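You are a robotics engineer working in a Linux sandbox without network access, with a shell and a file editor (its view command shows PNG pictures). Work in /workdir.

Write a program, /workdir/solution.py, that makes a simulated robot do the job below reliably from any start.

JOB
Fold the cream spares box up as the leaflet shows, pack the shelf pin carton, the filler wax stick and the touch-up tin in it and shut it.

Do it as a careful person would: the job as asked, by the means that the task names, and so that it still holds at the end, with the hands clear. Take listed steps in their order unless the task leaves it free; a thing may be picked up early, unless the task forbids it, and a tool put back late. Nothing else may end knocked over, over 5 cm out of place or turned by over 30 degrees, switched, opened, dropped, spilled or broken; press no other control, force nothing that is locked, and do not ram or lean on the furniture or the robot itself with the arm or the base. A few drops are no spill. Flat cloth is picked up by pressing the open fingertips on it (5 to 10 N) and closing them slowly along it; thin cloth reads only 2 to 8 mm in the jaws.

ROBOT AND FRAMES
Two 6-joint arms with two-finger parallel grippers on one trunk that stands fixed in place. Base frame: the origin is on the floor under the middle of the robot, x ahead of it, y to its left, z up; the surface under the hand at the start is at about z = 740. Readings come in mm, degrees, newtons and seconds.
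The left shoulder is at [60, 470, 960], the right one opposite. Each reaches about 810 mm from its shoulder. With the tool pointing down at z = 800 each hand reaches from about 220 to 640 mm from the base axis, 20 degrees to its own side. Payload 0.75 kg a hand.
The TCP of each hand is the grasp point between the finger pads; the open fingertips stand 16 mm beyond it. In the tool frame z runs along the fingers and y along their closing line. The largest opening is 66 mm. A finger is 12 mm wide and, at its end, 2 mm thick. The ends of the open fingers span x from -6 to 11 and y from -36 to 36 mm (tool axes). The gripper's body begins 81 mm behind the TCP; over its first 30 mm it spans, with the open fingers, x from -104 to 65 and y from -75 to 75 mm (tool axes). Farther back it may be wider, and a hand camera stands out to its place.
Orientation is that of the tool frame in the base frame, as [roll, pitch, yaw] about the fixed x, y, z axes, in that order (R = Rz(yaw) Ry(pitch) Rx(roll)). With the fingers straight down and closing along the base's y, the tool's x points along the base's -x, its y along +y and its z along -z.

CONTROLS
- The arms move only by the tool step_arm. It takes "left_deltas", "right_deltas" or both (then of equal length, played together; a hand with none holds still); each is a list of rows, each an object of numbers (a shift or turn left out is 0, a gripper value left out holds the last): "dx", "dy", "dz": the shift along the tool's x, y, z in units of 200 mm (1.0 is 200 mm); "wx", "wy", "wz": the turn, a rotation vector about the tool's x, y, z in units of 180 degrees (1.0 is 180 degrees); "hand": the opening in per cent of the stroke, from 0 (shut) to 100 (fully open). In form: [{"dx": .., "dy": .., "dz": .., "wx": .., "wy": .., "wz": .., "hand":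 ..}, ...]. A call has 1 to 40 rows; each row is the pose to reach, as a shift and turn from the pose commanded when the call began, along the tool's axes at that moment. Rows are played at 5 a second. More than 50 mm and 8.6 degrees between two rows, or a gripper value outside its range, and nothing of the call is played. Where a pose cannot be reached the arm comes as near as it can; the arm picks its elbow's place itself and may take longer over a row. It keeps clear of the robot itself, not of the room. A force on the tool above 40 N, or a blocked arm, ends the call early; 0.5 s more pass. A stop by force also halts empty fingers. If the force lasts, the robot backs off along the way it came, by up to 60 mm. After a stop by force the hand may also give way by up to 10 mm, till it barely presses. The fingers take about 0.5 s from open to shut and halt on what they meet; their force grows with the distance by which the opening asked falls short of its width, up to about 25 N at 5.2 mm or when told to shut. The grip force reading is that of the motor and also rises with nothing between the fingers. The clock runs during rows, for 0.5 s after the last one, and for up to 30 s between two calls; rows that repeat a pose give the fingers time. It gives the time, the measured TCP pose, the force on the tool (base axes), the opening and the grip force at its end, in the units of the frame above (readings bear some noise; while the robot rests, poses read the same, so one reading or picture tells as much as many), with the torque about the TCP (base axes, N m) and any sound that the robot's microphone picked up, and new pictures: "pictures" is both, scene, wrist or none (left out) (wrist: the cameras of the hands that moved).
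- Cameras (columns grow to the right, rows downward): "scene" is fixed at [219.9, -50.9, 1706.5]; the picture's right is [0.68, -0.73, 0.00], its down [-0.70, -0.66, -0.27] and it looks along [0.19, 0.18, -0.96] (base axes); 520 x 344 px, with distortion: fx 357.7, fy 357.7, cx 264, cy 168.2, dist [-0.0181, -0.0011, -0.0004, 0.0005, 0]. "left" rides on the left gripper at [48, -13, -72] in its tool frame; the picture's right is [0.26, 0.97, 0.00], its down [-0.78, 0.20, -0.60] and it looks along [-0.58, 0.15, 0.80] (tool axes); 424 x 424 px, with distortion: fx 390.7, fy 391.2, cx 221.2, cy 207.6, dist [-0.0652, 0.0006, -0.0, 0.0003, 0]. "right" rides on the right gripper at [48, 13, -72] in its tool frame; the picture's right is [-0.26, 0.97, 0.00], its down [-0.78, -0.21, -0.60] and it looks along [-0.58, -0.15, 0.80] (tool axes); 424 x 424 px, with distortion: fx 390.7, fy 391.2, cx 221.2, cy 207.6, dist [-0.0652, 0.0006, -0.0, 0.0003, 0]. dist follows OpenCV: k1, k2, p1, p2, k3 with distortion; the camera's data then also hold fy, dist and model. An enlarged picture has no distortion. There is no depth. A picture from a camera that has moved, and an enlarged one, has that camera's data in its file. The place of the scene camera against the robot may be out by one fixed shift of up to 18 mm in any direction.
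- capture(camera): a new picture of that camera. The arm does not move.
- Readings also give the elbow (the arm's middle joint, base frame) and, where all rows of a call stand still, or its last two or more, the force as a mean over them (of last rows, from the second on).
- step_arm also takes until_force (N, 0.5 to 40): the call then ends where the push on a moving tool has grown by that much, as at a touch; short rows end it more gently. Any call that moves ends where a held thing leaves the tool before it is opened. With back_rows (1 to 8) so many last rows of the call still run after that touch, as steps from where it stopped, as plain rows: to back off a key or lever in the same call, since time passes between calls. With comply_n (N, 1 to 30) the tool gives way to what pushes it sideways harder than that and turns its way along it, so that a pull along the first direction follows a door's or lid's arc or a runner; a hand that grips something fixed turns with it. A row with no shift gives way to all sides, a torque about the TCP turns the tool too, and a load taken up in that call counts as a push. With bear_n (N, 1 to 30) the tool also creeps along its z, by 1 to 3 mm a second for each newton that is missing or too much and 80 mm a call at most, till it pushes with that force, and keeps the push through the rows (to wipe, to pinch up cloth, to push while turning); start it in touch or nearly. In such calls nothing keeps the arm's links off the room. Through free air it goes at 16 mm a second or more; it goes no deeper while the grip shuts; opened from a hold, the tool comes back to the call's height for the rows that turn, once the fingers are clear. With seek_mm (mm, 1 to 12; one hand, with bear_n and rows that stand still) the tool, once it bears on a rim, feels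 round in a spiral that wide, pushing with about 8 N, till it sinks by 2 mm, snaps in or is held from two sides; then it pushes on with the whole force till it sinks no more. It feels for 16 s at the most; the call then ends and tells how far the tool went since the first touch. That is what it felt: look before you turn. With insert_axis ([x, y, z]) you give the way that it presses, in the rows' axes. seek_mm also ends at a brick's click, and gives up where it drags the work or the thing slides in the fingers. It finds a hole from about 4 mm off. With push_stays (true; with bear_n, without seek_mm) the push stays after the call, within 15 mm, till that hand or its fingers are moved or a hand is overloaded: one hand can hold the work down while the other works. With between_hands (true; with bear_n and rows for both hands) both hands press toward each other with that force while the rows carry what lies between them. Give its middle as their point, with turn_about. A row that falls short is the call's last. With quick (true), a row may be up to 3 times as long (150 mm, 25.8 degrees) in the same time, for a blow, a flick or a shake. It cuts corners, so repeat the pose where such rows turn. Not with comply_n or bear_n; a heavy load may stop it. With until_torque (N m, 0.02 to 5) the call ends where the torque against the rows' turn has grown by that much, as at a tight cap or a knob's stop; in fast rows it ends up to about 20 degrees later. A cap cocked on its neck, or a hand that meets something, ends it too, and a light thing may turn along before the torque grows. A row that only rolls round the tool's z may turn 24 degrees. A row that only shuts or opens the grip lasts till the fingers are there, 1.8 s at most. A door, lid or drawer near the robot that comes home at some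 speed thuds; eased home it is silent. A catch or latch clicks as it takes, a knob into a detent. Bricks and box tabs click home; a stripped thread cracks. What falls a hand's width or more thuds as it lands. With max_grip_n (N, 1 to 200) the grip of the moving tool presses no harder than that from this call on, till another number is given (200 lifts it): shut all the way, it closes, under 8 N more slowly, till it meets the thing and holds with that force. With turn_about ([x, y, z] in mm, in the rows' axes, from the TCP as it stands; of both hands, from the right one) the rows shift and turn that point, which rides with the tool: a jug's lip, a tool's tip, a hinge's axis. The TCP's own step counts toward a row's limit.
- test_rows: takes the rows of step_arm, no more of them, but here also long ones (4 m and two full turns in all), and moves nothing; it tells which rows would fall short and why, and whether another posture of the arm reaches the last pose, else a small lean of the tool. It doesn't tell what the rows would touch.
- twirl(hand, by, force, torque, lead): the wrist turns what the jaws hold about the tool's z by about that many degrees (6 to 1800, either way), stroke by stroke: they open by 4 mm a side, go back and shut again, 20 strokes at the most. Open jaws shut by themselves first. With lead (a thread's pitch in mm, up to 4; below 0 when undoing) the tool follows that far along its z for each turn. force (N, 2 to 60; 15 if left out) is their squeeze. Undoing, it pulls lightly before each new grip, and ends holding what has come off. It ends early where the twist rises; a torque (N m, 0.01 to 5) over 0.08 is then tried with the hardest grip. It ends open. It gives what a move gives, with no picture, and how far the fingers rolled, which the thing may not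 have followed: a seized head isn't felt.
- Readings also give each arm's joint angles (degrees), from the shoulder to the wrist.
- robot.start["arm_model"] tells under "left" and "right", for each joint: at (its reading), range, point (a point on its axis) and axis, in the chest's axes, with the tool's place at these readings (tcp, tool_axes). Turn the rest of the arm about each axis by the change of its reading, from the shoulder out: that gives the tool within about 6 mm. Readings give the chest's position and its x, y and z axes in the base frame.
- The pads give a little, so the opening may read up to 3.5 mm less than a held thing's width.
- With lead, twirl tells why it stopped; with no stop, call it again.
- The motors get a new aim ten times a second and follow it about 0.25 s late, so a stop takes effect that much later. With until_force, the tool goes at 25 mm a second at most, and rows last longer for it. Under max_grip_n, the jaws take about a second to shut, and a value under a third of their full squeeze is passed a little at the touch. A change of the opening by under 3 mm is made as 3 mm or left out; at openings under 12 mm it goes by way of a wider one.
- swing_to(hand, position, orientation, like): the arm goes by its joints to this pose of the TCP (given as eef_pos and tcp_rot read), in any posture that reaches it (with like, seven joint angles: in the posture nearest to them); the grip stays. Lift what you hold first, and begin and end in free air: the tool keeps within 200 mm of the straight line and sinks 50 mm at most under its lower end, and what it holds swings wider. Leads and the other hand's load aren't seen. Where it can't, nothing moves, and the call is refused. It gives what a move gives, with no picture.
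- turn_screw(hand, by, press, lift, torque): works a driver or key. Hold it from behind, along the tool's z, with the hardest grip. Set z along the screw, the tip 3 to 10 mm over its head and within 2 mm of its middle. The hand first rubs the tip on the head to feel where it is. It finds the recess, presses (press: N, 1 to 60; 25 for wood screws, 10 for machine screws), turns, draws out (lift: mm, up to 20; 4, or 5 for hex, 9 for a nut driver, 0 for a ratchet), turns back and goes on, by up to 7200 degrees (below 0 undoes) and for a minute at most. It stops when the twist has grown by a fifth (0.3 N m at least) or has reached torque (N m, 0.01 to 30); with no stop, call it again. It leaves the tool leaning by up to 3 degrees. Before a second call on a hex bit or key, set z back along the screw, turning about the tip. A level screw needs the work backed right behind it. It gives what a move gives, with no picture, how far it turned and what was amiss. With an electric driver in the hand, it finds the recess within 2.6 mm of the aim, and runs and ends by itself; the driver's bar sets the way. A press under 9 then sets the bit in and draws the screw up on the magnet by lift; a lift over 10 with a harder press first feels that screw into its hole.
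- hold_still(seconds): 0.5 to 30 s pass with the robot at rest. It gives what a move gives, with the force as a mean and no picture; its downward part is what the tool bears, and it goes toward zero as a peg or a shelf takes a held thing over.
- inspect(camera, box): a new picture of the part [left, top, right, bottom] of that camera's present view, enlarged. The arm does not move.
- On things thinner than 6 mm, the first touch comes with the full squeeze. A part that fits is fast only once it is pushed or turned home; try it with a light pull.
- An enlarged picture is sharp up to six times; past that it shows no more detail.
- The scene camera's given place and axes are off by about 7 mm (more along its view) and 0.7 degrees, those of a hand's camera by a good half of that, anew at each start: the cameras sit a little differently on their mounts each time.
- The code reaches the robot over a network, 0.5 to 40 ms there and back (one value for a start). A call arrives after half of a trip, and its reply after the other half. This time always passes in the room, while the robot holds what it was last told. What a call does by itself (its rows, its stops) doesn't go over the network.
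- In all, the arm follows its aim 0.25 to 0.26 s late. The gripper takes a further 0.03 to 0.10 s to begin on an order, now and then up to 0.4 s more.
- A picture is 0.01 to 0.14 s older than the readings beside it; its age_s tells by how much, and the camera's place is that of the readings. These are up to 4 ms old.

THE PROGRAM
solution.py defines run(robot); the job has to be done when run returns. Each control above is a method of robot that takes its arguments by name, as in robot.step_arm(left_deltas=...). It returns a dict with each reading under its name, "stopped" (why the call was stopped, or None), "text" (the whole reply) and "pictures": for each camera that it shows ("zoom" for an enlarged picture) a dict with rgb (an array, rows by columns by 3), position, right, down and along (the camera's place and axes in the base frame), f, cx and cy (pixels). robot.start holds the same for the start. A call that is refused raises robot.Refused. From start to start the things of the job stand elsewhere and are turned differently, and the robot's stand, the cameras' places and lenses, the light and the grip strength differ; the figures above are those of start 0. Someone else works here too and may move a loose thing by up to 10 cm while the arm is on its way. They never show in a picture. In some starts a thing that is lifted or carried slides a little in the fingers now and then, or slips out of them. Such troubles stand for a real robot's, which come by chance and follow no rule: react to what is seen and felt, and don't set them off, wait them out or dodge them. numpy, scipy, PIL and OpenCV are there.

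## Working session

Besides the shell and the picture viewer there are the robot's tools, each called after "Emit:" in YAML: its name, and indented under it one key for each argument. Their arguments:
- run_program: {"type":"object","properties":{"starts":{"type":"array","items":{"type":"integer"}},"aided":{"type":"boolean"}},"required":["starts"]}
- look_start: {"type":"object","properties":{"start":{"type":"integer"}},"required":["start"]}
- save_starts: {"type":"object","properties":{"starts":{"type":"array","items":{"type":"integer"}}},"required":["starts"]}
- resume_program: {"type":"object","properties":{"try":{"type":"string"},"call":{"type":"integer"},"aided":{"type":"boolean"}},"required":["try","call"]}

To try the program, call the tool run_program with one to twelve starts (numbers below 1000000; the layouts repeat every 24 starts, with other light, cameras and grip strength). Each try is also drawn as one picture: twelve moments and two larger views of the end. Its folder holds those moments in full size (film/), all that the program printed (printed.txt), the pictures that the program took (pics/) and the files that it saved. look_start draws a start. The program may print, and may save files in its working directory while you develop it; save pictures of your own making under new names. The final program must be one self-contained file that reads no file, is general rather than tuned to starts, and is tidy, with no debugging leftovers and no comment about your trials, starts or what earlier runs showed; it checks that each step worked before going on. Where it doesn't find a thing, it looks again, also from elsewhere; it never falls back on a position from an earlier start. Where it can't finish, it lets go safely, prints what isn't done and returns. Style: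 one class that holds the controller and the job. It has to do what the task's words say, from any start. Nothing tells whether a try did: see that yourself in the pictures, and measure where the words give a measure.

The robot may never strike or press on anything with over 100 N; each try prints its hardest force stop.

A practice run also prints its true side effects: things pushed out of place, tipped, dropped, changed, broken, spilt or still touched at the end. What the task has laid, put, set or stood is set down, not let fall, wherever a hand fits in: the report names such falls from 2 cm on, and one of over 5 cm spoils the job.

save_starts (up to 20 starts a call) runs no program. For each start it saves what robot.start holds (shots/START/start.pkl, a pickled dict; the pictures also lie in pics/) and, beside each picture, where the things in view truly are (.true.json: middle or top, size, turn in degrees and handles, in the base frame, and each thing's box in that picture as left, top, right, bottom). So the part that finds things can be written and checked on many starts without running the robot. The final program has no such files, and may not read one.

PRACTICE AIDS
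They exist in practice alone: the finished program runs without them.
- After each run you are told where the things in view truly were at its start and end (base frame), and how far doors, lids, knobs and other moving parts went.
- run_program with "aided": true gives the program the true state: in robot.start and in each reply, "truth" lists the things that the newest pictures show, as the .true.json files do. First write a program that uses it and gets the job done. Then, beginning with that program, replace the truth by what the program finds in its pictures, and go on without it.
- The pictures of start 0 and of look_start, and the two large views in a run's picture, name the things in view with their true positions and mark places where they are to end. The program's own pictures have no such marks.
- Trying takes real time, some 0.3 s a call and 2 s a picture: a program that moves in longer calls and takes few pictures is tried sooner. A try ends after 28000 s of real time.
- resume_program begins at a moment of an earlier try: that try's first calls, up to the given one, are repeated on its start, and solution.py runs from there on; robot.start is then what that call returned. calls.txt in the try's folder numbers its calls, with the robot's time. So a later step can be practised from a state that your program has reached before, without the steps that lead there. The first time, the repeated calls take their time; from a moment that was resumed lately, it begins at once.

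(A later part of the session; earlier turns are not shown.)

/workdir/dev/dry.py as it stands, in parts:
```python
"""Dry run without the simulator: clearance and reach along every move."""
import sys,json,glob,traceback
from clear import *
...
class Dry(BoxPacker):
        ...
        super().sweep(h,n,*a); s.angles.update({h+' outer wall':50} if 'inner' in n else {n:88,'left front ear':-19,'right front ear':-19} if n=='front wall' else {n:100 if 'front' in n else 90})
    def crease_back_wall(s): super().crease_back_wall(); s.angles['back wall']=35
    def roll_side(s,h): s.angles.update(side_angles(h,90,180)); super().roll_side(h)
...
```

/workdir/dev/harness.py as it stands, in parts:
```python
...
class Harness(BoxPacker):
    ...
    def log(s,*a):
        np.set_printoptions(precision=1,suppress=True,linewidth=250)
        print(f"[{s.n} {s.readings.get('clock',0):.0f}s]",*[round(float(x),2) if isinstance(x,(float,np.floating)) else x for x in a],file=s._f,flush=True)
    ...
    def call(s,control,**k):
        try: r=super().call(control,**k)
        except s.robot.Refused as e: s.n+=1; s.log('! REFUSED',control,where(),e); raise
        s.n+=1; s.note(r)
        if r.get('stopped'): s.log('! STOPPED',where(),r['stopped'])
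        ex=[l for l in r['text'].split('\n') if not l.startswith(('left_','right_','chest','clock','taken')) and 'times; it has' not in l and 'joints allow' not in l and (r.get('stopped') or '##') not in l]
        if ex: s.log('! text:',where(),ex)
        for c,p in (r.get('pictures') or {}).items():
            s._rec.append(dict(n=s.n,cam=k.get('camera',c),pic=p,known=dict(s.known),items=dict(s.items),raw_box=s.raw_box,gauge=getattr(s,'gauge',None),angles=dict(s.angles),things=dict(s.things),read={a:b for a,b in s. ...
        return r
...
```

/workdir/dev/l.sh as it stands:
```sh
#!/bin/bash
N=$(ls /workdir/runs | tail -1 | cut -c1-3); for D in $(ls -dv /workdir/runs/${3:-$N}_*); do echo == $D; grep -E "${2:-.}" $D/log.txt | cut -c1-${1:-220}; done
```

```bash
cd /workdir && dev/l.sh 170 '!|END|x [2-9]'
```

```text
== /workdir/runs/052_start0
[100 125s] DONE 4 lay the blank square x 2 box [295.4  -0.9] -89.57
[347 527s] DONE 12 slide the box into reach x 2 box [351.1   1.6] -90.88
[389 593s] ! FAIL Failed('the left inner wall would not lift') ['fold_side:1074', 'crease_side:1031', 'raise_flap:952']
[401 616s] ! STOPPED fold_side/crease_side/press stopped in row 6 (right hand): the force on the tool passed its limit at 40 N (the readings are from after the stop); the
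[401 616s] ! text: fold_side/crease_side/press ['stops so far: 1, the hardest at 40 N']
[401 616s] ! FAIL Failed('stopped in row 6 (right hand): the force on the tool passed its limit at 40 N (the readings are from after the stop); the commanded pose is now 
[402 617s] ! text: let_go ['stops so far: 1, the hardest at 40 N']
[403 618s] ! text: let_go ['stops so far: 1, the hardest at 40 N']
[404 618s] ! text: let_go ['stops so far: 1, the hardest at 40 N']
[405 619s] ! text: let_go ['stops so far: 1, the hardest at 40 N']
[406 622s] ! text: let_go/withdraw ['stops so far: 1, the hardest at 40 N']
[407 624s] ! text: let_go/withdraw/swing ['stops so far: 1, the hardest at 40 N']
[408 626s] ! text: let_go/withdraw ['stops so far: 1, the hardest at 40 N']
[409 629s] ! text: press/hover/travel ['stops so far: 1, the hardest at 40 N']
[410 632s] ! text: fold_side/crease_side/press ['stops so far: 1, the hardest at 40 N']
[411 634s] ! text: fold_side/crease_side/press ['stops so far: 1, the hardest at 40 N']
[412 637s] ! text: raise_flap/hover/swing ['stops so far: 1, the hardest at 40 N']
[413 638s] ! text: crease_side/raise_flap/hover ['stops so far: 1, the hardest at 40 N']
[417 639s] ! text: crease_side/raise_flap/pry ['stops so far: 1, the hardest at 40 N']
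[418 641s] ! text: crease_side/raise_flap/pry ['stops so far: 1, the hardest at 40 N']
[419 642s] ! text: crease_side/raise_flap/pry ['stops so far: 1, the hardest at 40 N']
[420 643s] ! text: crease_side/raise_flap/pry ['stops so far: 1, the hardest at 40 N']
[421 646s] ! text: crease_side/raise_flap/pry ['stops so far: 1, the hardest at 40 N']
[422 653s] ! text: raise_flap/pry/wait ['stops so far: 1, the hardest at 40 N']
[423 654s] ! text: crease_side/raise_flap/pry ['stops so far: 1, the hardest at 40 N']
[424 656s] ! text: crease_side/raise_flap/pry ['stops so far: 1, the hardest at 40 N']
[428 657s] ! text: crease_side/raise_flap/pry ['stops so far: 1, the hardest at 40 N']
[429 659s] ! text: crease_side/raise_flap/pry ['stops so far: 1, the hardest at 40 N']
[430 660s] ! text: crease_side/raise_flap/pry ['stops so far: 1, the hardest at 40 N']
[431 661s] ! text: crease_side/raise_flap/pry ['stops so far: 1, the hardest at 40 N']
[432 664s] ! text: crease_side/raise_flap/pry ['stops so far: 1, the hardest at 40 N']
[433 671s] ! text: raise_flap/pry/wait ['stops so far: 1, the hardest at 40 N']
[434 672s] ! text: crease_side/raise_flap/pry ['stops so far: 1, the hardest at 40 N']
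[435 674s] ! text: crease_side/raise_flap/pry ['stops so far: 1, the hardest at 40 N']
[439 675s] ! text: crease_side/raise_flap/pry ['stops so far: 1, the hardest at 40 N']
[440 677s] ! text: crease_side/raise_flap/pry ['stops so far: 1, the hardest at 40 N']
[441 678s] ! text: crease_side/raise_flap/pry ['stops so far: 1, the hardest at 40 N']
[442 679s] ! text: crease_side/raise_flap/pry ['stops so far: 1, the hardest at 40 N']
[443 682s] ! text: crease_side/raise_flap/pry ['stops so far: 1, the hardest at 40 N']
[444 689s] ! text: raise_flap/pry/wait ['stops so far: 1, the hardest at 40 N']
[445 690s] ! text: crease_side/raise_flap/pry ['stops so far: 1, the hardest at 40 N']
[446 692s] ! text: crease_side/raise_flap/pry ['stops so far: 1, the hardest at 40 N']
[449 692s] ! FAIL Failed('the left inner wall would not lift') ['fold_side:1074', 'crease_side:1031', 'raise_flap:952']
[450 693s] ! text: let_go ['stops so far: 1, the hardest at 40 N']
[451 694s] ! text: let_go ['stops so far: 1, the hardest at 40 N']
[452 696s] ! text: let_go/withdraw ['stops so far: 1, the hardest at 40 N']
[453 699s] ! text: let_go/withdraw/swing ['stops so far: 1, the hardest at 40 N']
[454 700s] ! text: let_go/withdraw ['stops so far: 1, the hardest at 40 N']
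[455 702s] ! text: let_go ['stops so far: 1, the hardest at 40 N']
[456 704s] ! text: let_go ['stops so far: 1, the hardest at 40 N']
[457 708s] ! text: let_go/withdraw ['stops so far: 1, the hardest at 40 N']
[458 711s] ! text: let_go/withdraw/swing ['stops so far: 1, the hardest at 40 N']
[459 712s] ! text: let_go/withdraw ['stops so far: 1, the hardest at 40 N']
[460 716s] ! text: press/hover/travel ['stops so far: 1, the hardest at 40 N']
[461 718s] ! text: fold_side/crease_side/press ['right hand out of reach, approached as far as the arm can: row 5 (row 5: joint 2 at its end (1 is at the shoulder); short
[461 718s] ! FAIL Failed('a pose was out of reach') ['fold_side:1074', 'crease_side:1029', 'press:622', 'move:560', 'play:42', 'play:543']
[462 719s] ! text: let_go ['stops so far: 1, the hardest at 40 N']
[463 720s] ! text: let_go ['stops so far: 1, the hardest at 40 N']
[464 721s] ! text: let_go ['stops so far: 1, the hardest at 40 N']
[465 722s] ! text: let_go ['stops so far: 1, the hardest at 40 N']
[466 725s] ! text: let_go/withdraw ['right hand out of reach, approached as far as the arm can: row 13 (row 13: joint 2, 6 at its end (1 is at the shoulder); short by 5.0
[467 726s] ! text: let_go ['stops so far: 1, the hardest at 40 N']
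[468 726s] ! text: let_go ['stops so far: 1, the hardest at 40 N']
[469 727s] ! text: let_go ['stops so far: 1, the hardest at 40 N']
[470 728s] ! text: let_go ['stops so far: 1, the hardest at 40 N']
[471 730s] ! text: let_go/withdraw ['right hand out of reach, approached as far as the arm can: row 3 (row 3: joint 2, 3, 6 at its end (1 is at the shoulder); short by 5.
[471 730s] END step 12 real time 1041.55 cpu 10.19
== /workdir/runs/052_start1
[135 178s] DONE 4 lay the blank square x 3 box [297.7  -0.1] -90.43
[320 473s] ! FAIL Failed('the front wall would not lift') ['crease_front_wall:998', 'raise_flap:952']
[387 575s] DONE 9 fold the front wall x 2 LFE=-11 FW=86 RFE=-11 box [427.3   4.7] -91.65
[499 772s] ! text: fold_side/roll_side ['heard: click, click']
[604 956s] ! text: fold_side/seat_side/press ['heard: click, click']
[609 965s] DONE 14 lock the right side x 2 RO=90 RT=87 RI=93 RFE=90 box [354.    3.7] -92.59
[642 1009s] ! STOPPED pack/transfer stopped in row 4 (left hand): the held thing left the tool; the commanded pose is now the measured one
[642 1009s] ! FAIL Failed('the thing slipped out of the fingers') ['pack:831', 'transfer:781', 'move:560', 'play:42', 'play:543']
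[670 1050s] DONE 17 pack the filler wax stick x 2 box [353.7   3.7] -92.28
[815 1274s] END step 23 real time 1977.96 cpu 10.29
== /workdir/runs/052_start2
[116 150s] DONE 4 lay the blank square x 2 box [297.5  -1.2] -90.4
[426 674s] ! STOPPED fold_side/crease_side/press stopped in row 4 (right hand): the force on the tool passed its limit at 40 N (the readings are from after the stop); the
[426 674s] ! text: fold_side/crease_side/press ['stops so far: 1, the hardest at 40 N']
[426 674s] ! FAIL Failed('stopped in row 4 (right hand): the force on the tool passed its limit at 40 N (the readings are from after the stop); the commanded pose is now 
[427 674s] ! text: let_go ['stops so far: 1, the hardest at 40 N']
[428 675s] ! text: let_go ['stops so far: 1, the hardest at 40 N']
[429 676s] ! text: let_go ['stops so far: 1, the hardest at 40 N']
[430 677s] ! text: let_go ['stops so far: 1, the hardest at 40 N']
[431 680s] ! text: let_go/withdraw ['stops so far: 1, the hardest at 40 N']
[432 682s] ! text: let_go/withdraw/swing ['stops so far: 1, the hardest at 40 N']
[433 682s] ! text: let_go/withdraw ['stops so far: 1, the hardest at 40 N']
[434 684s] ! text: press/hover/swing ['stops so far: 1, the hardest at 40 N']
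[435 686s] ! text: crease_side/press/hover ['stops so far: 1, the hardest at 40 N']
[436 688s] ! text: fold_side/crease_side/press ['stops so far: 1, the hardest at 40 N']
[437 691s] ! text: fold_side/crease_side/press ['stops so far: 1, the hardest at 40 N']
[438 693s] ! text: fold_side/unpress ['stops so far: 1, the hardest at 40 N']
[439 694s] ! text: lift_back_wall/take_back_ear/hover ['stops so far: 1, the hardest at 40 N']
[440 700s] ! text: take_back_ear/hover/travel ['stops so far: 1, the hardest at 40 N']
[441 700s] ! text: fold_side/lift_back_wall/take_back_ear ['stops so far: 1, the hardest at 40 N']
[442 702s] ! text: fold_side/lift_back_wall/take_back_ear ['stops so far: 1, the hardest at 40 N']
[443 702s] ! text: fold_side/lift_back_wall/take_back_ear ['stops so far: 1, the hardest at 40 N']
[444 706s] ! text: fold_side/lift_back_wall ['stops so far: 1, the hardest at 40 N']
[445 710s] ! text: fold_side/roll_side/travel ['stops so far: 1, the hardest at 40 N']
[449 711s] ! text: fold_side/roll_side ['stops so far: 1, the hardest at 40 N']
[450 715s] ! STOPPED fold_side/roll_side stopped in row 16 (left hand): the force on the tool passed its limit at 40 N (the readings are from after the stop); the command
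[450 715s] ! text: fold_side/roll_side ['stops so far: 2, the hardest at 40 N']
[450 715s] ! FAIL Failed('stopped in row 16 (left hand): the force on the tool passed its limit at 40 N (the readings are from after the stop); the commanded pose is now 
[451 716s] ! text: let_go ['stops so far: 2, the hardest at 40 N']
[452 717s] ! text: let_go ['stops so far: 2, the hardest at 40 N']
[453 720s] ! text: let_go/withdraw ['stops so far: 2, the hardest at 40 N']
[454 722s] ! text: let_go/withdraw/swing ['stops so far: 2, the hardest at 40 N']
[455 722s] ! text: let_go/withdraw ['stops so far: 2, the hardest at 40 N']
[456 724s] ! text: let_go ['stops so far: 2, the hardest at 40 N']
[457 725s] ! text: let_go ['stops so far: 2, the hardest at 40 N']
[458 728s] ! text: let_go/withdraw ['stops so far: 2, the hardest at 40 N']
[459 730s] ! text: let_go/withdraw/swing ['stops so far: 2, the hardest at 40 N']
[460 731s] ! text: let_go/withdraw ['stops so far: 2, the hardest at 40 N']
[461 733s] ! text: press/hover/swing ['stops so far: 2, the hardest at 40 N']
[462 735s] ! text: crease_side/press/hover ['stops so far: 2, the hardest at 40 N']
[463 737s] ! text: fold_side/crease_side/press ['stops so far: 2, the hardest at 40 N']
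[464 740s] ! text: fold_side/crease_side/press ['stops so far: 2, the hardest at 40 N']
[465 742s] ! text: fold_side/unpress ['stops so far: 2, the hardest at 40 N']
[466 743s] ! text: lift_back_wall/take_back_ear/hover ['stops so far: 2, the hardest at 40 N']
[467 748s] ! text: take_back_ear/hover/travel ['stops so far: 2, the hardest at 40 N']
[468 749s] ! text: fold_side/lift_back_wall/take_back_ear ['stops so far: 2, the hardest at 40 N']
[469 750s] ! text: fold_side/lift_back_wall/take_back_ear ['stops so far: 2, the hardest at 40 N']
[470 751s] ! text: fold_side/lift_back_wall/take_back_ear ['stops so far: 2, the hardest at 40 N']
[471 754s] ! text: fold_side/lift_back_wall ['stops so far: 2, the hardest at 40 N']
[472 758s] ! text: fold_side/roll_side/travel ['stops so far: 2, the hardest at 40 N']
[476 760s] ! text: fold_side/roll_side ['stops so far: 2, the hardest at 40 N']
[477 766s] ! text: fold_side/roll_side ['stops so far: 2, the hardest at 40 N']
[478 767s] ! STOPPED fold_side/roll_side stopped in row 3 (left hand): the force on the tool passed its limit at 40 N (the readings are from after the stop); the commande
[478 767s] ! text: fold_side/roll_side ['stops so far: 3, the hardest at 40 N']
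[478 767s] ! FAIL Failed('stopped in row 3 (left hand): the force on the tool passed its limit at 40 N (the readings are from after the stop); the commanded pose is now t
[479 768s] ! text: let_go ['stops so far: 3, the hardest at 40 N']
[480 769s] ! text: let_go ['stops so far: 3, the hardest at 40 N']
[481 772s] ! text: let_go/withdraw ['stops so far: 3, the hardest at 40 N']
[482 773s] ! text: let_go/withdraw/swing ['stops so far: 3, the hardest at 40 N']
[483 774s] ! text: let_go/withdraw ['stops so far: 3, the hardest at 40 N']
[484 775s] ! text: let_go ['stops so far: 3, the hardest at 40 N']
[485 776s] ! text: let_go ['stops so far: 3, the hardest at 40 N']
[486 779s] ! text: let_go/withdraw ['stops so far: 3, the hardest at 40 N']
[487 782s] ! text: let_go/withdraw/swing ['stops so far: 3, the hardest at 40 N']
[488 783s] ! text: let_go/withdraw ['stops so far: 3, the hardest at 40 N']
[489 784s] ! text: let_go ['stops so far: 3, the hardest at 40 N']
[490 784s] ! text: let_go ['stops so far: 3, the hardest at 40 N']
[491 785s] ! text: let_go ['stops so far: 3, the hardest at 40 N']
[492 786s] ! text: let_go ['stops so far: 3, the hardest at 40 N']
[492 786s] END step 12 real time 1203.27 cpu 7.42
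== /workdir/runs/052_start5
[356 564s] ! text: fold_side/seat_side/press ['heard: click, click']
[411 663s] ! text: fold_side/seat_side/press ['heard: click, click']
[603 954s] END step 23 real time 1584.52 cpu 7.72
== /workdir/runs/052_start9
[137 171s] DONE 4 lay the blank square x 2 box [296.3   0.4] -91.23
[429 667s] ! text: fold_side/seat_side/press ['heard: click, click']
[484 771s] ! text: fold_side/seat_side/press ['heard: click, click']
[677 1060s] END step 23 real time 1744.98 cpu 14.49
== /workdir/runs/052_start14
[119 149s] DONE 4 lay the blank square x 2 box [297.1  -0.1] -90.77
[411 642s] ! text: fold_side/seat_side/press ['heard: click, click']
[451 718s] ! text: fold_side/roll_side ['heard: click, click']
[521 822s] DONE 17 pack the filler wax stick x 2 box [351.7  -0.1] -92.4
[666 1048s] END step 23 real time 1691.66 cpu 12.09
== /workdir/runs/052_start19
[41 48s] ! FAIL Failed('the fingers missed the shelf pin carton') ['set_aside:820', 'transfer:777']
[68 78s] DONE 1 move aside the shelf pin carton x 2 box [ 354.4 -137. ] -94.39
[131 158s] DONE 4 lay the blank square x 2 box [299.6  -4.4] -89.76
[378 554s] DONE 12 slide the box into reach x 2 box [354.5  -1.3] -90.65
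[420 618s] ! FAIL Failed('the left inner wall would not lift') ['fold_side:1074', 'crease_side:1031', 'raise_flap:952']
[451 667s] ! STOPPED fold_side/crease_side/sweep stopped in row 3 (left hand): the force on the tool passed its limit at 52 N (the readings are from after the stop); the 
[451 667s] ! text: fold_side/crease_side/sweep ['stops so far: 1, the hardest at 52 N']
[451 667s] ! FAIL Failed('stopped in row 3 (left hand): the force on the tool passed its limit at 52 N (the readings are from after the stop); the commanded pose is now t
[452 668s] ! text: let_go ['stops so far: 1, the hardest at 52 N']
[453 669s] ! text: let_go ['stops so far: 1, the hardest at 52 N']
[454 671s] ! text: let_go/withdraw ['stops so far: 1, the hardest at 52 N']
[455 673s] ! text: let_go/withdraw/swing ['stops so far: 1, the hardest at 52 N']
[456 674s] ! text: let_go/withdraw ['stops so far: 1, the hardest at 52 N']
[457 676s] ! text: let_go ['stops so far: 1, the hardest at 52 N']
[458 678s] ! text: let_go ['stops so far: 1, the hardest at 52 N']
[459 681s] ! text: let_go/withdraw ['stops so far: 1, the hardest at 52 N']
[460 683s] ! text: let_go/withdraw/swing ['stops so far: 1, the hardest at 52 N']
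[461 684s] ! text: let_go/withdraw ['stops so far: 1, the hardest at 52 N']
[462 687s] ! text: press/hover/travel ['stops so far: 1, the hardest at 52 N']
[463 689s] ! text: fold_side/crease_side/press ['stops so far: 1, the hardest at 52 N']
[464 692s] ! text: fold_side/crease_side/press ['stops so far: 1, the hardest at 52 N']
[465 695s] ! text: raise_flap/hover/swing ['stops so far: 1, the hardest at 52 N']
[466 696s] ! text: crease_side/raise_flap/hover ['stops so far: 1, the hardest at 52 N']
[470 697s] ! text: fold_side/crease_side/sweep ['stops so far: 1, the hardest at 52 N']
[471 698s] ! STOPPED fold_side/crease_side/sweep stopped in row 3 (left hand): the force on the tool passed its limit at 55 N (the readings are from after the stop); the 
[471 698s] ! text: fold_side/crease_side/sweep ['stops so far: 2, the hardest at 55 N']
[471 698s] ! FAIL Failed('stopped in row 3 (left hand): the force on the tool passed its limit at 55 N (the readings are from after the stop); the commanded pose is now t
[472 699s] ! text: let_go ['stops so far: 2, the hardest at 55 N']
[473 700s] ! text: let_go ['stops so far: 2, the hardest at 55 N']
[474 702s] ! text: let_go/withdraw ['stops so far: 2, the hardest at 55 N']
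[475 704s] ! text: let_go/withdraw/swing ['stops so far: 2, the hardest at 55 N']
[476 705s] ! text: let_go/withdraw ['stops so far: 2, the hardest at 55 N']
[477 707s] ! text: let_go ['stops so far: 2, the hardest at 55 N']
[478 709s] ! text: let_go ['stops so far: 2, the hardest at 55 N']
[479 712s] ! text: let_go/withdraw ['stops so far: 2, the hardest at 55 N']
[480 714s] ! text: let_go/withdraw/swing ['stops so far: 2, the hardest at 55 N']
[481 715s] ! text: let_go/withdraw ['stops so far: 2, the hardest at 55 N']
[482 718s] ! text: press/hover/travel ['stops so far: 2, the hardest at 55 N']
[483 720s] ! text: fold_side/crease_side/press ['stops so far: 2, the hardest at 55 N']
[484 723s] ! text: fold_side/crease_side/press ['stops so far: 2, the hardest at 55 N']
[485 726s] ! text: raise_flap/hover/swing ['stops so far: 2, the hardest at 55 N']
[486 726s] ! text: crease_side/raise_flap/hover ['stops so far: 2, the hardest at 55 N']
[490 728s] ! text: fold_side/crease_side/sweep ['stops so far: 2, the hardest at 55 N']
[491 729s] ! text: fold_side/crease_side/sweep ['stops so far: 2, the hardest at 55 N']
[492 733s] ! text: fold_side/crease_side/sweep ['stops so far: 2, the hardest at 55 N']
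[493 742s] ! text: crease_side/sweep/wait ['stops so far: 2, the hardest at 55 N']
[494 743s] ! text: fold_side/crease_side/sweep ['stops so far: 2, the hardest at 55 N']
[495 744s] ! text: fold_side/crease_side ['stops so far: 2, the hardest at 55 N']
[496 747s] ! text: fold_side/unpress ['stops so far: 2, the hardest at 55 N']
[497 748s] ! text: lift_back_wall/take_back_ear/hover ['stops so far: 2, the hardest at 55 N']
[498 754s] ! text: take_back_ear/hover/travel ['stops so far: 2, the hardest at 55 N']
[499 754s] ! text: fold_side/lift_back_wall/take_back_ear ['stops so far: 2, the hardest at 55 N']
[500 756s] ! text: fold_side/lift_back_wall/take_back_ear ['stops so far: 2, the hardest at 55 N']
[501 757s] ! text: fold_side/lift_back_wall/take_back_ear ['stops so far: 2, the hardest at 55 N']
[502 758s] ! text: fold_side/lift_back_wall ['right hand out of reach, approached as far as the arm can: row 2 (row 2: joint 2 at its end (1 is at the shoulder); short by
[502 758s] ! FAIL Failed('a pose was out of reach') ['fold_side:1077', 'lift_back_wall:984', 'move:560', 'play:42', 'play:543']
[503 758s] ! text: let_go ['stops so far: 2, the hardest at 55 N']
[504 759s] ! text: let_go ['stops so far: 2, the hardest at 55 N']
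[505 761s] ! text: let_go/withdraw ['stops so far: 2, the hardest at 55 N']
[506 763s] ! text: let_go/withdraw/swing ['stops so far: 2, the hardest at 55 N']
[507 764s] ! text: let_go/withdraw ['stops so far: 2, the hardest at 55 N']
[508 764s] ! text: let_go ['stops so far: 2, the hardest at 55 N']
[509 765s] ! text: let_go ['stops so far: 2, the hardest at 55 N']
[510 768s] ! text: let_go/withdraw ['stops so far: 2, the hardest at 55 N']
[511 770s] ! text: let_go/withdraw/swing ['stops so far: 2, the hardest at 55 N']
[512 772s] ! text: let_go/withdraw ['stops so far: 2, the hardest at 55 N']
[513 772s] ! text: let_go ['stops so far: 2, the hardest at 55 N']
[514 773s] ! text: let_go ['stops so far: 2, the hardest at 55 N']
[515 774s] ! text: let_go ['stops so far: 2, the hardest at 55 N']
[516 774s] ! text: let_go ['stops so far: 2, the hardest at 55 N']
[516 774s] END step 12 real time 1085.15 cpu 8.1
== /workdir/runs/052_start20
[117 153s] DONE 4 lay the blank square x 2 box [294.4   2.1] -91.24
[394 624s] ! text: fold_side/roll_side ['heard: click, click']
[441 707s] ! text: fold_side/roll_side ['heard: click, click']
[658 1025s] END step 23 real time 1680.77 cpu 13.75
```

```bash
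cd /workdir && sed -i "s/'clock','taken')/'clock','taken','stops so far')/" dev/harness.py && sed -i '/stops so far/d' runs/052_*/log.txt
cat > dev/g.sh <<'E'
#!/bin/bash
# g.sh run start from to [width]
awk -v a=$3 -v b=$4 '{n=substr($1,2)+0} n>=a&&n<=b' /workdir/runs/$1_start$2/log.txt | sed -E 's/ +/ /g; s/\[ /[/g; s/ \]/]/g; s/ [0-9]+s\] \.?/]/; s/[a-z_]+\/([a-z_]+\/[a-z_]+)/\1/' | cut -c1-${5:-190} | head -${6:-45}
E
chmod +x dev/g.sh; dev/g.sh 052 0 315 366 | grep -v withdraw
```

```text
[320]DONE 11 fold the right front ear x 1 RFE=98 box [418.8 1.4] -91.8
[320]DO slide the box into reach 1
[322] take_back_ear/hover r [89.9 51.2 97.4] e [-0. -5.9 -2.6] F [8 -7 0] w 65.9
[323] carry_by_ear/take_back_ear r [87.4 53.5 75.] e [-2.5 -3.6 -1.3] F [-1 0 2] w 35.9
[324] carry_by_ear/take_back_ear r [87. 53.5 44.3] e [-2.9 -3.5 -2.] F [-1 0 3] w 35.9
[325] carry_by_ear/take_back_ear r [88.9 52.7 41.8] e [-1. -4.4 -4.5] F [6 -4 3] w 2.1
[326] carry_by_ear/carry_box r [89.8 -8.4 46.2] e [-1.9 0.5 -0.1] F [-8 8 -3] w 1.9 RBE=89 BOXMOVE [0.5 -61.] -0.0 tilt 1
[327] carry_by_ear r [88.5 57.3 46.3] e [-1.4 0.3 -0.] F [1 -1 0] w 29.8 BOXMOVE [0.6 10.1] -0.2 tilt 33
[333]DO slide the box into reach 2
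[335] take_back_ear/hover r [88.8 54. 100.5] e [-1.1 -2.7 0.5] F [8 -6 0] w 65.9 BOXMOVE [0. -2.4] 0.05 tilt 33
[336] carry_by_ear/take_back_ear r [87.4 55.5 77.3] e [-2.5 -1.2 0.9] F [-1 2 2] w 35.9 BOXMOVE [0. -0.] -0.0 tilt 33
[337] carry_by_ear/take_back_ear r [88.8 53.9 45.9] e [-1.1 -2.8 -0.4] F [0 1 2] w 35.9 BOXMOVE [0. -0.] -0.0 tilt 33
[338] carry_by_ear/take_back_ear r [88.6 54.1 44.8] e [-1.3 -2.7 -1.5] F [0 1 4] w 2.1 RBE=91 BOXMOVE [-1. -0.] -0.0 tilt 33
[339] carry_by_ear/carry_box r [91.1 38.8 46.4] e [-0.6 -0.1 0.1] F [-8 8 -4] w 1.9 RBE=90 BOXMOVE [2.3 -16.] 0.28 tilt 33
[340] carry_by_ear r [89.3 56.7 46.6] e [-0.6 -0. 0.3] F [1 -1 0] w 29.8 BOXMOVE [0.3 -0.7] 0.51 tilt 33
[347]DONE 12 slide the box into reach x 2 box [351.1 1.6] -90.88
[347]DO lock the left side 1
[349] press/hover r [32.5 -12.2 108.3] e [0.5 -6.2 -1.7] F [6 -4 0] w 65.9 BOXMOVE [-0.1 -2.1] 0.04 tilt 33
[350] crease_side/press r [29.9 -11.3 13.1] e [-2.1 -5.3 -0.7] F [-1 0 3] w 0.0 BW=31 BOXMOVE [-4.3 50.5] 20.2 tilt 3
[351] crease_side/press r [30.5 -11.6 0.4] e [-1.5 -5.6 -3.4] F [1 -2 19] w 0.0 BOXMOVE [0.5 4.5] 0.95 tilt 0
[353] raise_flap/hover l [-220.5 -5.1 78.4] e [0.2 -0.1 -1.6] F [-3 -3 0] w 65.7
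[357] raise_flap/pry l [-215.6 -4.2 10.6] e [2.2 0.8 1.] F [-1 0 2] w 21.7
[358] raise_flap/pry l [-213.9 -4.8 2.] e [-1.1 0.2 -0.7] F [-5 -1 3] w 21.7
[359] raise_flap/pry l [-213.2 -4.5 2.3] e [-4.9 0.5 -0.9] F [-8 -3 6] w 22.2
[360] raise_flap/pry l [-196.6 -6.7 5.9] e [11.7 -1.7 2.8] F [-2 0 1] w 21.7 r [9.5 -75.1 0.3] e [-3.4 -4.7 -3.4] F [6 -4 20] w 0.0 BOXMOVE [12.8 3.1] 1.27 tilt 4
[361] raise_flap/pry l [-182.5 -8.2 47.7] e [8.3 -3.2 1.4] F [0 1 -4] w 21.7 BOXMOVE [10.8 7.6] 2.26 tilt 31
[363] raise_flap/pry l [-192.9 -8.1 28.4] e [11.7 -3.1 4.4] F [2 1 3] w 21.7 BOXMOVE [-0.1 -2.8] 0.2 tilt 26
[364] raise_flap/pry l [-214.5 -3.9 28.4] e [0.9 1.1 0.5] F [5 2 -4] w 21.7 r [9.5 -75. 0.3] e [-3.4 -4.6 -3.5] F [1 -3 23] w 0.0 BOXMOVE [-0.3 2.9] -0.42 tilt 32
```

```bash
cd /workdir && grep -h "DONE 7 " runs/052_*/log.txt | cut -c1-100; grep -m1 -n "tilt [23][0-9]" runs/052_*/log.txt | cut -c1-100; dev/g.sh 052 2 385 426 | grep -v "withdraw\|hover"; sed -i "s/s.angles\['back wall'\]=35/s.angles['back wall']=int(os.environ.get('BW',44))/; s/^import sys,json/import os,sys,json/" dev/dry.py; cd dev; for b in 42 48; do BW=$b python3 dry.py [18] 'front|carry_by|crease_side' 10 | tail -n +2; echo; done
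```

```text
[196 292s] DONE 7 fold the back wall x 1 RBE=90 BW=34 box [298.8  -4. ] -89.95
[231 342s] DONE 7 fold the back wall x 1 RBE=90 BW=34 box [299.7  -0.7] -90.43
[215 316s] DONE 7 fold the back wall x 1 RBE=90 BW=33 box [298.4  -3.1] -92.11
[227 322s] DONE 7 fold the back wall x 1 RBE=90 BW=34 box [301.5  -5.9] -90.65
[212 315s] DONE 7 fold the back wall x 1 RBE=90 BW=35 box [300.   -1.8] -91.17
[213 320s] DONE 7 fold the back wall x 1 BW=33 RBE=90 box [298.1  -0.3] -91.36
[160 238s] DONE 7 fold the back wall x 1 BW=35 RBE=90 box [303.6  -4.9] -89.31
[233 338s] DONE 7 fold the back wall x 1 RBE=90 BW=35 box [297.8  -0. ] -91.85
runs/052_start0/log.txt:208:[327 504s]  . carry_by_ear r [88.5 57.3 46.3] e [-1.4  0.3 -0. ] F [ 1 -
runs/052_start19/log.txt:235:[358 532s]  . carry_by_ear r [91.4 57.4 46.3] e [ 1.5  0.6 -0.1] F [ 0 
runs/052_start2/log.txt:283:[426 674s]  . fold_side/crease_side/press r [12.8 -3.3 45.5] e [ 0. -0. 
[388] fold_side/roll_side l [-157.6 -9.9 83.3] e [-0.8 -0.8 -0.4] F [-5 -4 1] w 61.7 LI=23 LO=68
[389] fold_side/roll_side l [-83.3 -7.8 28.2] e [-3.2 1.2 -2.] F [-4 -3 3] w 29.4 LI=62 LT=92 LO=89 LFE=90 LBE=90
[390] fold_side/roll_side l [-78.5 -4.1 10.8] e [-0.8 0.9 1.8] F [-6 -4 5] w 32.9 LI=58 LT=98
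[391] fold_side/roll_side l [-88.6 -3.2 11.5] e [1.1 1.8 2.5] F [7 3 -2] w 8.4 LI=111 LT=69 BOXMOVE [1.8 0.3] 0.24 tilt 0
[392] fold_side/roll_side l [-88.6 -3.4 11.2] e [1.1 1.6 2.2] F [3 2 17] w 8.4 LI=109 LT=71
[393] fold_side/roll_side l [-88.8 -3.5 11.1] e [0.9 1.5 2.1] F [5 3 -3] w 8.4
[394] fold_side/roll_side l [-89.8 -3. 11.2] e [-0.1 2. 2.2] F [3 3 -1] w 30.4 LT=70
[395] fold_side r [94.5 17.2 20.2] e [5. -2.1 -9.5] F [-2 2 -3] w 29.8 LI=94 LT=65 RFE=94 BOXMOVE [-10.7 -3.4] -2.45 tilt 0
[407] seat_side/press l [-86.7 -21.6 75.4] e [1.3 0.4 0.3] F [1 1 2] w 0.0 LI=63 LT=45 LBE=99 BOXMOVE [-14.5 11.8] -31.23 tilt 0
[408] seat_side/press l [-101.5 -34.2 37.2] e [-13.5 -12.2 -27.8] F [0 1 2] w 0.0
[409] seat_side/unpress l [-88. -22.2 74.8] e [-0. -0.2 -0.2] F [-2 0 -4] w 0.0
[412] seat_side/press l [-88.1 1.3 75.6] e [-0.1 1.3 0.6] F [1 1 3] w 0.0
[413] seat_side/press l [-101.1 -10.9 36.7] e [-13.1 -10.9 -28.3] F [2 1 3] w 0.0 BW=44 FW=65
[414] seat_side/unpress l [-88.7 0.5 74.7] e [-0.7 0.5 -0.4] F [-1 0 -4] w 0.0 FW=70
[417] seat_side/press l [-87.7 -36.3 75.1] e [0.3 -1.3 0.] F [0 0 3] w 0.0
[418] seat_side/press l [-99.6 -48.4 38.9] e [-11.6 -13.4 -26.1] F [1 1 2] w 0.0 FW=56 BOXMOVE [-0.1 10.2] -1.44 tilt 13
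[419] seat_side/unpress l [-86. -37.9 73.6] e [2. -2.9 -1.4] F [-1 -1 -4] w 0.0 FW=70 BOXMOVE [0.4 14.5] 0.97 tilt 43
[422]DO lock the left side 2
[425] crease_side/press r [15.1 -6. 45.8] e [-16.9 0. 32.] F [11 -7 30] w 2.2 RO=19 RFE=95 FW=93 BOXMOVE [-40.2 43.1] -15.53 tilt 18
[426]! STOPPED crease_side/press stopped in row 4 (right hand): the force on the tool passed its limit at 40 N (the readings are from after the stop); the commanded pose is now the measured 
[426] crease_side/press r [12.8 -3.3 45.5] e [0. -0. -0.] F [0 0 1] w 1.9 RO=20 BOXMOVE [-4.3 1.1] -0.56 tilt 20
[426]! FAIL Failed('stopped in row 4 (right hand): the force on the tool passed its limit at 40 N (the readings are from after the stop); the commanded pose is now the measured one') ['fold_
   carry_by_ear/carry_box r.finger-right back ear=10 r.finger-right lid wing=-1 r.d405-tuck flap=8
   crease_front_wall/raise_flap/pry l.plate=10
   crease_front_wall/unpress l.plate=10
   crease_front_wall/press/hover l.plate=10
   press/hover/travel l.plate=10
   crease_front_wall/press l.plate=10
   crease_front_wall/sweep l.plate=-6
   crease_front_ear/sweep l.finger-left front ear=1 r.finger-right front ear=1
   crease_tuck/holding_front_wall r.finger-front wall=-1
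   crease_wing/holding_front_wall r.finger-front wall=-1 l.finger-front wall=-1

   carry_by_ear/carry_box r.finger-right back ear=7 r.d405-tuck flap=1 r.finger-right lid wing=0
   crease_front_wall/press r.rail-lid=7 l.plate=10
   crease_front_wall/raise_flap/hover r.rail-lid=7
   crease_front_wall/raise_flap/pry r.rail-lid=7 l.plate=10
   crease_front_wall/unpress l.plate=10 r.rail-lid=7
   crease_front_wall/press/hover l.plate=10
   press/hover/travel l.plate=10
   crease_front_wall/sweep l.plate=-6
   crease_front_ear/sweep l.finger-left front ear=1 r.finger-right front ear=1
   crease_tuck/holding_front_wall r.finger-front wall=-1
   crease_wing/holding_front_wall r.finger-front wall=-1 l.finger-front wall=-1
```

```bash
cd /workdir && cat > dev/mv.py <<'E'
import sys,glob,pickle,re
sys.path.insert(0,'/workdir/dev')
def moves(run):
    for d in sorted(glob.glob(f'/workdir/runs/{run}_start*'),key=lambda d:int(d.split('start')[1])):
        yield d.split('start')[1],pickle.load(open(d+'/moves.pkl','rb'))
E
cd dev; python3 - <<'E'
from mv import *
for st,M in moves('052'):
    for i,m in enumerate(M[:-1]):
        if m['where'].endswith('fold_side/roll_side') and not M[i+1]['where'].endswith('roll_side'):
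            h='left' if len(m['paths']['left'])>1 else 'right'
            print(st,m['n'],h,[(round(x['a1'][h+' wall top']),round(x['a1'][h+' inner wall'])) for x in M[i-5:i+1]],'before: FW',round(M[i-6]['a1']['front wall']),'BW',round(M[i-6]['a1']['back wall']),'after',round(m['a1']['front wall']),round(m['a1']['back wall']))
E
cd ..; dev/g.sh 052 1 586 606 | grep -v "withdraw\|hover"; grep -h "DONE 9" runs/052_*/log.txt | cut -c1-100; for s in 0 1 2 5 9 14 19 20; do echo -n "$s: "; grep -E "DONE|pry" runs/052_start$s/log.txt | awk '/pry/{n++} /DONE/{if(n)printf "%s:%d ",$4,n/7; n=0}'; echo; done
```

```text
1 501 left [(93, 59), (95, 60), (70, 110), (80, 100), (80, 100), (80, 99)] before: FW 84 BW 88 after 85 90
1 549 right [(92, 60), (98, 58), (70, 110), (70, 110), (70, 110), (69, 109)] before: FW 88 BW 90 after 88 90
1 591 right [(70, 108), (70, 108), (69, 111), (71, 109), (72, 108), (72, 107)] before: FW 88 BW 90 after 88 90
2 394 left [(92, 62), (98, 58), (69, 111), (71, 109), (72, 108), (70, 109)] before: FW 86 BW 88 after 86 89
2 450 left [(45, 63), (45, 63), (45, 63), (45, 63), (45, 63), (65, 53)] before: FW 87 BW 41 after 86 89
2 478 left [(48, 61), (48, 61), (48, 61), (48, 61), (17, 99), (47, 70)] before: FW 80 BW 41 after 90 41
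5 342 left [(98, 52), (98, 58), (71, 109), (72, 109), (72, 108), (74, 105)] before: FW 86 BW 88 after 86 89
5 398 right [(98, 52), (98, 58), (72, 108), (72, 108), (72, 108), (74, 105)] before: FW 88 BW 86 after 88 86
9 415 left [(98, 53), (98, 58), (70, 110), (78, 103), (79, 101), (79, 100)] before: FW 86 BW 88 after 86 89
9 471 right [(98, 54), (98, 58), (69, 111), (73, 107), (74, 106), (74, 105)] before: FW 88 BW 86 after 88 86
14 397 left [(96, 55), (97, 58), (70, 110), (71, 109), (72, 108), (74, 105)] before: FW 85 BW 89 after 86 90
14 453 right [(98, 50), (98, 57), (70, 110), (81, 100), (81, 100), (81, 99)] before: FW 88 BW 86 after 88 86
20 395 left [(97, 54), (97, 58), (71, 109), (79, 102), (80, 100), (80, 99)] before: FW 86 BW 88 after 86 89
20 443 right [(98, 52), (98, 59), (70, 110), (81, 100), (81, 100), (81, 98)] before: FW 88 BW 89 after 88 89
[586] fold_side/roll_side r [85.7 -7.4 26.9] e [5.7 1.6 -3.3] F [7 -3 2] w 28.8
[587] fold_side/roll_side r [79.5 -3.7 8.3] e [1.8 1.3 -0.7] F [6 -4 2] w 34.8
[588] fold_side/roll_side r [89.6 -2.9 7.7] e [-0.1 2.1 -1.3] F [-8 5 -1] w 8.6 RI=111
[589] fold_side/roll_side r [89.8 -2.8 7.5] e [0.1 2.2 -1.5] F [-9 6 12] w 8.6 RT=71 RI=109
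[590] fold_side/roll_side r [90.1 -3.9 7.3] e [0.4 1.1 -1.7] F [-7 3 -3] w 8.6
[591] fold_side/roll_side r [91.4 -4.4 7.7] e [1.7 0.6 -1.3] F [-3 2 -4] w 29.5 RI=107
[603] seat_side/press r [87.4 -22.6 75.4] e [-0.6 -0.6 0.4] F [-2 0 2] w 0.0
[604]! text: seat_side/press ['heard: click, click']
[604] seat_side/press r [87.3 -22.1 64.4] e [-0.7 -0.1 -0.7] F [2 -1 26] w 0.0 RT=88 RI=93 FW=89
[605] seat_side/unpress r [87.7 -23. 75.4] e [-0.3 -1. 0.4] F [0 -1 -3] w 0.0
[264 399s] DONE 9 fold the front wall x 1 RFE=-12 FW=86 LFE=-12 box [411.8   2.7] -90.56
[387 575s] DONE 9 fold the front wall x 2 LFE=-11 FW=86 RFE=-11 box [427.3   4.7] -91.65
[283 421s] DONE 9 fold the front wall x 1 RFE=-10 FW=86 LFE=-10 box [412.8   1.7] -90.56
[295 428s] DONE 9 fold the front wall x 1 LFE=-10 RFE=-10 FW=86 box [415.8   2.7] -90.96
[280 419s] DONE 9 fold the front wall x 1 LFE=-12 RFE=-12 FW=86 box [412.6   0.9] -89.94
[281 426s] DONE 9 fold the front wall x 1 FW=86 LFE=-12 RFE=-12 box [411.7   4. ] -90.44
[228 343s] DONE 9 fold the front wall x 1 FW=87 RFE=-13 LFE=-13 box [413.6   0.8] -89.93
[301 442s] DONE 9 fold the front wall x 1 LFE=-11 FW=86 RFE=-11 box [411.4  -0.3] -90.62
0: 5:1 6:1 9:2 
1: 5:1 6:1 9:8 13:1 14:1 
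2: 5:1 6:1 9:2 
5: 5:1 6:1 9:2 13:1 14:1 
9: 5:1 6:1 9:2 13:1 14:1 
14: 5:1 6:1 9:2 13:1 14:1 
19: 5:1 6:1 9:2 
20: 5:1 6:1 9:2 13:1 14:1 
```

```bash
cd /workdir; dev/g.sh 052 1 543 575 | grep -v "withdraw\|hover"; echo; dev/g.sh 052 14 448 453;  dev/g.sh 052 5 393 398; echo; dev/g.sh 052 1 255 320 170 100| grep -E "FW=|BOXMOVE"
```

```text
[543] fold_side/roll_side r [158.5 -9. 83.3] e [1.6 0.1 -0.4] F [5 -4 1] w 61.7 RO=67 RI=22
[544] fold_side/roll_side r [82.2 -7.6 29.3] e [2.1 1.4 -0.9] F [5 -3 2] w 29.3 RO=89 RT=92 RI=60 RBE=92 RFE=91
[545] fold_side/roll_side r [78.3 -5.1 10.7] e [0.6 -0.1 1.7] F [7 -4 5] w 32.6 RT=98 RI=58
[546] fold_side/roll_side r [89.3 -4.8 11.9] e [-0.4 0.2 2.9] F [-6 3 0] w 8.2 RT=70 RI=110 RBE=90 RFE=90
[547] fold_side/roll_side r [89.3 -4.6 12.1] e [-0.4 0.4 3.1] F [-5 2 20] w 8.2
[548] fold_side/roll_side r [89.3 -4.8 12.] e [-0.4 0.2 3.] F [-6 2 -4] w 8.2
[549] fold_side/roll_side r [89.5 -4.5 12.] e [-0.2 0.5 3.] F [-5 2 -2] w 30.0
[561] seat_side/press r [86.8 -22.6 75.3] e [-1.2 -0.6 0.3] F [0 0 2] w 0.0
[562] seat_side/press r [86.6 -22.5 66.] e [-1.4 -0.5 1.] F [-4 2 33] w 0.0
[563] seat_side/unpress r [87.7 -23.2 75.3] e [-0.3 -1.2 0.3] F [0 -1 -4] w 0.0
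[566] seat_side/press r [87.7 0.5 75.3] e [-0.3 0.5 0.3] F [0 1 2] w 0.0
[567] seat_side/press r [88.1 0.8 65.7] e [0.1 0.8 0.6] F [3 -3 29] w 0.0
[568] seat_side/unpress r [88.4 -0.2 74.8] e [0.4 -0.2 -0.2] F [0 -1 -4] w 0.0
[571] seat_side/press r [87. -36.5 75.4] e [-1. -1.5 0.4] F [-1 1 2] w 0.0
[572] seat_side/press r [87.9 -36.2 66.1] e [-0.1 -1.2 1.1] F [1 -1 28] w 0.0
[573] seat_side/unpress r [88. -36.2 74.7] e [-0. -1.2 -0.3] F [0 1 -4] w 0.0

[448] fold_side/roll_side r [80.5 -7.2 29.5] e [0.4 1.8 -0.7] F [4 -2 4] w 29.4 RO=90 RBE=94 RT=98 RI=50 RFE=94
[449] fold_side/roll_side r [78.6 -3.5 9.9] e [0.9 1.5 0.9] F [8 -3 5] w 33.2 RI=57 RFE=93
[450] fold_side/roll_side r [90.6 -3.2 11.] e [0.9 1.8 2.] F [-4 3 0] w 8.7 RBE=90 RT=70 RI=110 RFE=90
[451]! text: fold_side/roll_side ['heard: click, click']
[451] fold_side/roll_side r [90.9 -3. 9.3] e [1.2 2. 0.3] F [-1 1 18] w 8.7 RT=81 RI=100
[452] fold_side/roll_side r [90.7 -3.3 8.8] e [1. 1.7 -0.2] F [-3 3 -1] w 8.7
[453] fold_side/roll_side r [91.8 -3.5 8.6] e [2.1 1.5 -0.4] F [-3 1 -4] w 29.4
[393] fold_side/roll_side r [81.9 -7.9 29.9] e [1.9 1.1 -0.3] F [5 -3 4] w 29.0 RFE=90 RO=89 RT=98 RI=52
[394] fold_side/roll_side r [79.3 -3.5 11.4] e [1.6 1.5 2.4] F [5 -4 6] w 32.8 RI=58
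[395] fold_side/roll_side r [90.3 -3. 12.6] e [0.6 2. 3.6] F [-5 3 0] w 8.3 RT=72 RI=108
[396] fold_side/roll_side r [90.6 -2.7 12.7] e [0.9 2.3 3.7] F [0 1 21] w 8.2
[397] fold_side/roll_side r [90.4 -3. 12.4] e [0.7 2. 3.4] F [-3 2 0] w 8.3
[398] fold_side/roll_side r [90.4 -3. 12.4] e [0.7 2. 3.4] F [-4 2 -3] w 30.4 RT=74 RI=105

[259] raise_flap/pry l [-65.2 -101.7 14.6] e [-0.2 -0. -0.5] F [1 -11 -7] w 23.0 FW=11
[261] raise_flap/pry l [-77.6 -73.5 12.8] e [-12.6 29.1 4.] F [-1 -1 2] w 21.6 FW=0
[281] raise_flap/pry l [-65.3 -102.2 14.] e [-0.3 -0.4 -1.1] F [1 -10 -6] w 23.3 FW=10
[303] raise_flap/pry l [-64.7 -102. 14.4] e [0.3 -0.3 -0.6] F [1 -11 -6] w 23.0 FW=11
[305] raise_flap/pry l [-65.3 -102.3 7.8] e [-0.3 0.3 -1.1] F [-1 -12 3] w 23.5 FW=5
[306] raise_flap/pry l [-63.7 -112.2 10.9] e [1.3 1.9 1.1] F [6 4 -4] w 21.6 r [-50.4 -3.6 5.1] e [-3.1 -2.7 -1.] F [-2 3 26] w 0.0 FW=1
```

```bash
cd /workdir; dev/g.sh 052 1 256 316 100 100| grep -v "r \[" | sed 's/raise_flap.pry//' | awk 'NR%5!=1' ; echo;  dev/g.sh 052 1 256 316 200 100| grep "r \[" | sed 's/raise_flap.pry//' | awk 'NR%2==1'; echo ok; grep -h "crease_front_wall/raise_flap/pry" runs/052_start5/log.txt | sed -E 's/ +/ /g; s/crease_front_wall.raise_flap.pry//' | cut -c1-100
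```

```text
[257]  l [-65.8 -105.3 3.] e [-0.8 -2.5 -1.2] F [-5 -3 2] w 21.6
[259]  l [-65.2 -101.7 14.6] e [-0.2 -0. -0.5] F [1 -11 -7] w 23.0 FW=11
[261]  l [-77.6 -73.5 12.8] e [-12.6 29.1 4.] F [-1 -1 2] w 21.6 FW=0
[266]  l [-64.4 -113.2 9.7] e [0.6 -0.9 -1.] F [-6 -3 1] w 21.6
[268]  l [-66.3 -104.4 3.] e [-1.3 -1.6 -1.2] F [-5 -3 2] w 21.6
[270]  l [-79.8 -58.5 46.5] e [-14.8 23.1 -2.8] F [0 -1 -4] w 21.6
[272]  l [-78.3 -74.1 25.4] e [-13.3 24.2 -1.1] F [1 2 4] w 21.6
[277]  l [-65.2 -111. 11.2] e [-0.2 1.3 0.5] F [-4 -2 3] w 21.6
[279]  l [-65.8 -105.1 3.4] e [-0.8 -2.2 -0.5] F [-6 -3 2] w 21.6
[281]  l [-65.3 -102.2 14.] e [-0.3 -0.4 -1.1] F [1 -10 -6] w 23.3 FW=10
[283]  l [-75.4 -72.9 14.2] e [-10.4 29.7 5.3] F [1 1 2] w 21.6
[288]  l [-64. -113.4 11.] e [1. -1.1 0.3] F [-4 -2 2] w 21.6
[290]  l [-65.3 -104.6 3.7] e [-0.3 -1.7 -0.6] F [-6 -4 2] w 21.6
[292]  l [-79.7 -59. 48.2] e [-14.7 22.6 -1.1] F [-1 -1 -3] w 21.6
[294]  l [-78.7 -74.2 25.4] e [-13.7 24.1 -1.1] F [1 3 3] w 21.6
[299]  l [-64.8 -110. 12.1] e [0.2 2.3 1.4] F [-3 0 3] w 21.6
[301]  l [-65. -104.2 3.5] e [-0. -1.4 -0.8] F [-6 -4 2] w 21.6
[303]  l [-64.7 -102. 14.4] e [0.3 -0.3 -0.6] F [1 -11 -6] w 23.0 FW=11
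[305]  l [-65.3 -102.3 7.8] e [-0.3 0.3 -1.1] F [-1 -12 3] w 23.5 FW=5
[310]  l [-64.4 -113.4 11.3] e [0.6 -1.1 0.6] F [-3 -2 3] w 21.6
[312]  l [-65.2 -104.3 3.6] e [-0.2 -1.5 -0.7] F [-6 -4 3] w 21.6
[314]  l [-80.5 -59.3 46.9] e [-15.5 22.2 -2.4] F [0 -1 -4] w 21.6
[316]  l [-78.8 -73.9 25.] e [-13.8 24.4 -1.5] F [1 1 2] w 21.6

[258]  l [-65.2 -102.9 3.4] e [-0.2 -0.1 -0.8] F [-5 -13 4] w 23.0 r [-50.1 -3.7 5.4] e [-2.2 -3.9 -0.7] F [8 -1 25] w 0.0
[269]  l [-65.4 -103.4 3.1] e [-0.4 -0.6 -1.1] F [-5 -13 3] w 22.8 r [-50.1 -4.2 5.2] e [-2.4 -3.8 -0.9] F [2 5 25] w 0.0
[280]  l [-65.7 -103. 3.5] e [-0.7 -0.1 -0.4] F [-5 -13 4] w 23.0 r [-49.8 -4.1 5.2] e [-2.5 -3.2 -0.9] F [2 3 24] w 0.0
[291]  l [-65.8 -102.8 3.3] e [-0.8 0.1 -1.] F [-5 -13 3] w 23.0 r [-49.9 -4. 5.2] e [-2.6 -3.2 -0.9] F [4 -1 25] w 0.0
[302]  l [-65.2 -102.8 3.] e [-0.2 0.1 -1.3] F [-3 -13 4] w 23.3 r [-50.1 -4.1 5.2] e [-2.7 -3.2 -0.8] F [3 3 25] w 0.0
[313]  l [-64.9 -103. 3.5] e [0.1 -0.1 -0.8] F [-4 -13 3] w 23.0 r [-50. -4.2 5.2] e [-2.9 -2.7 -0.9] F [1 6 25] w 0.0
ok
[184 268s] .  l [ -64.3 -113.5 9.7] e [ 0.7 -1.2 -1. ] F [-4 -2 2] w 22.0
[185 270s] .  l [ -63.6 -109. 4. ] e [ 1.4 -1.7 0.3] F [-6 -3 5] w 22.1
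[186 271s] .  l [ -63.2 -108.4 4.1] e [ 1.8 -5.5 0.6] F [-8 -7 7] w 22.3
[187 272s] .  l [ -63.6 -102.7 4.3] e [1.4 0.1 0.9] F [ -3 -12 3] w 23.2 r [-48.9 -2.2 6. ] e [-1.8 
[188 274s] .  l [ -63.9 -101.7 15.2] e [1.1 0.1 0.1] F [ 2 -10 -6] w 23.5 FW=10
[190 282s] .  l [ -63.7 -102.1 8.8] e [ 1.3 0.5 -0. ] F [ -2 -11 2] w 23.5 FW=4
[191 284s] .  l [ -64.5 -113.5 9.9] e [0.5 0.6 0.1] F [ 6 3 -3] w 22.0 r [-49.3 -1.9 6.1] e [-2.3 -1
[195 285s] .  l [ -65.5 -113.8 9.4] e [-0.5 -1.5 -1.3] F [-5 -2 2] w 22.0
[196 286s] .  l [ -64.3 -109. 4. ] e [ 0.7 -1.7 0.3] F [-7 -5 4] w 22.1
[197 287s] .  l [ -64.1 -108.8 4. ] e [ 0.9 -5.9 0.6] F [-6 -6 6] w 22.3
[198 289s] .  l [ -65. -102.8 4.1] e [-0. 0. 0.7] F [ -7 -14 5] w 23.5 r [-49. -2.5 6. ] e [-2. -1. 
[199 292s] .  l [-70.8 -72. 47.1] e [-5.8 9.5 -2.3] F [ 2 -5 -4] w 22.6 FW=60
[201 300s] .  l [-76.5 -79.1 25.1] e [-11.5 19.2 -1.4] F [ 1 -1 3] w 22.2 FW=45
[202 302s] .  l [ -65.9 -108.8 31.5] e [-0.9 0.1 0.6] F [ 7 4 -3] w 22.0 r [-49.4 -2.6 6.2] e [-2.4 
```

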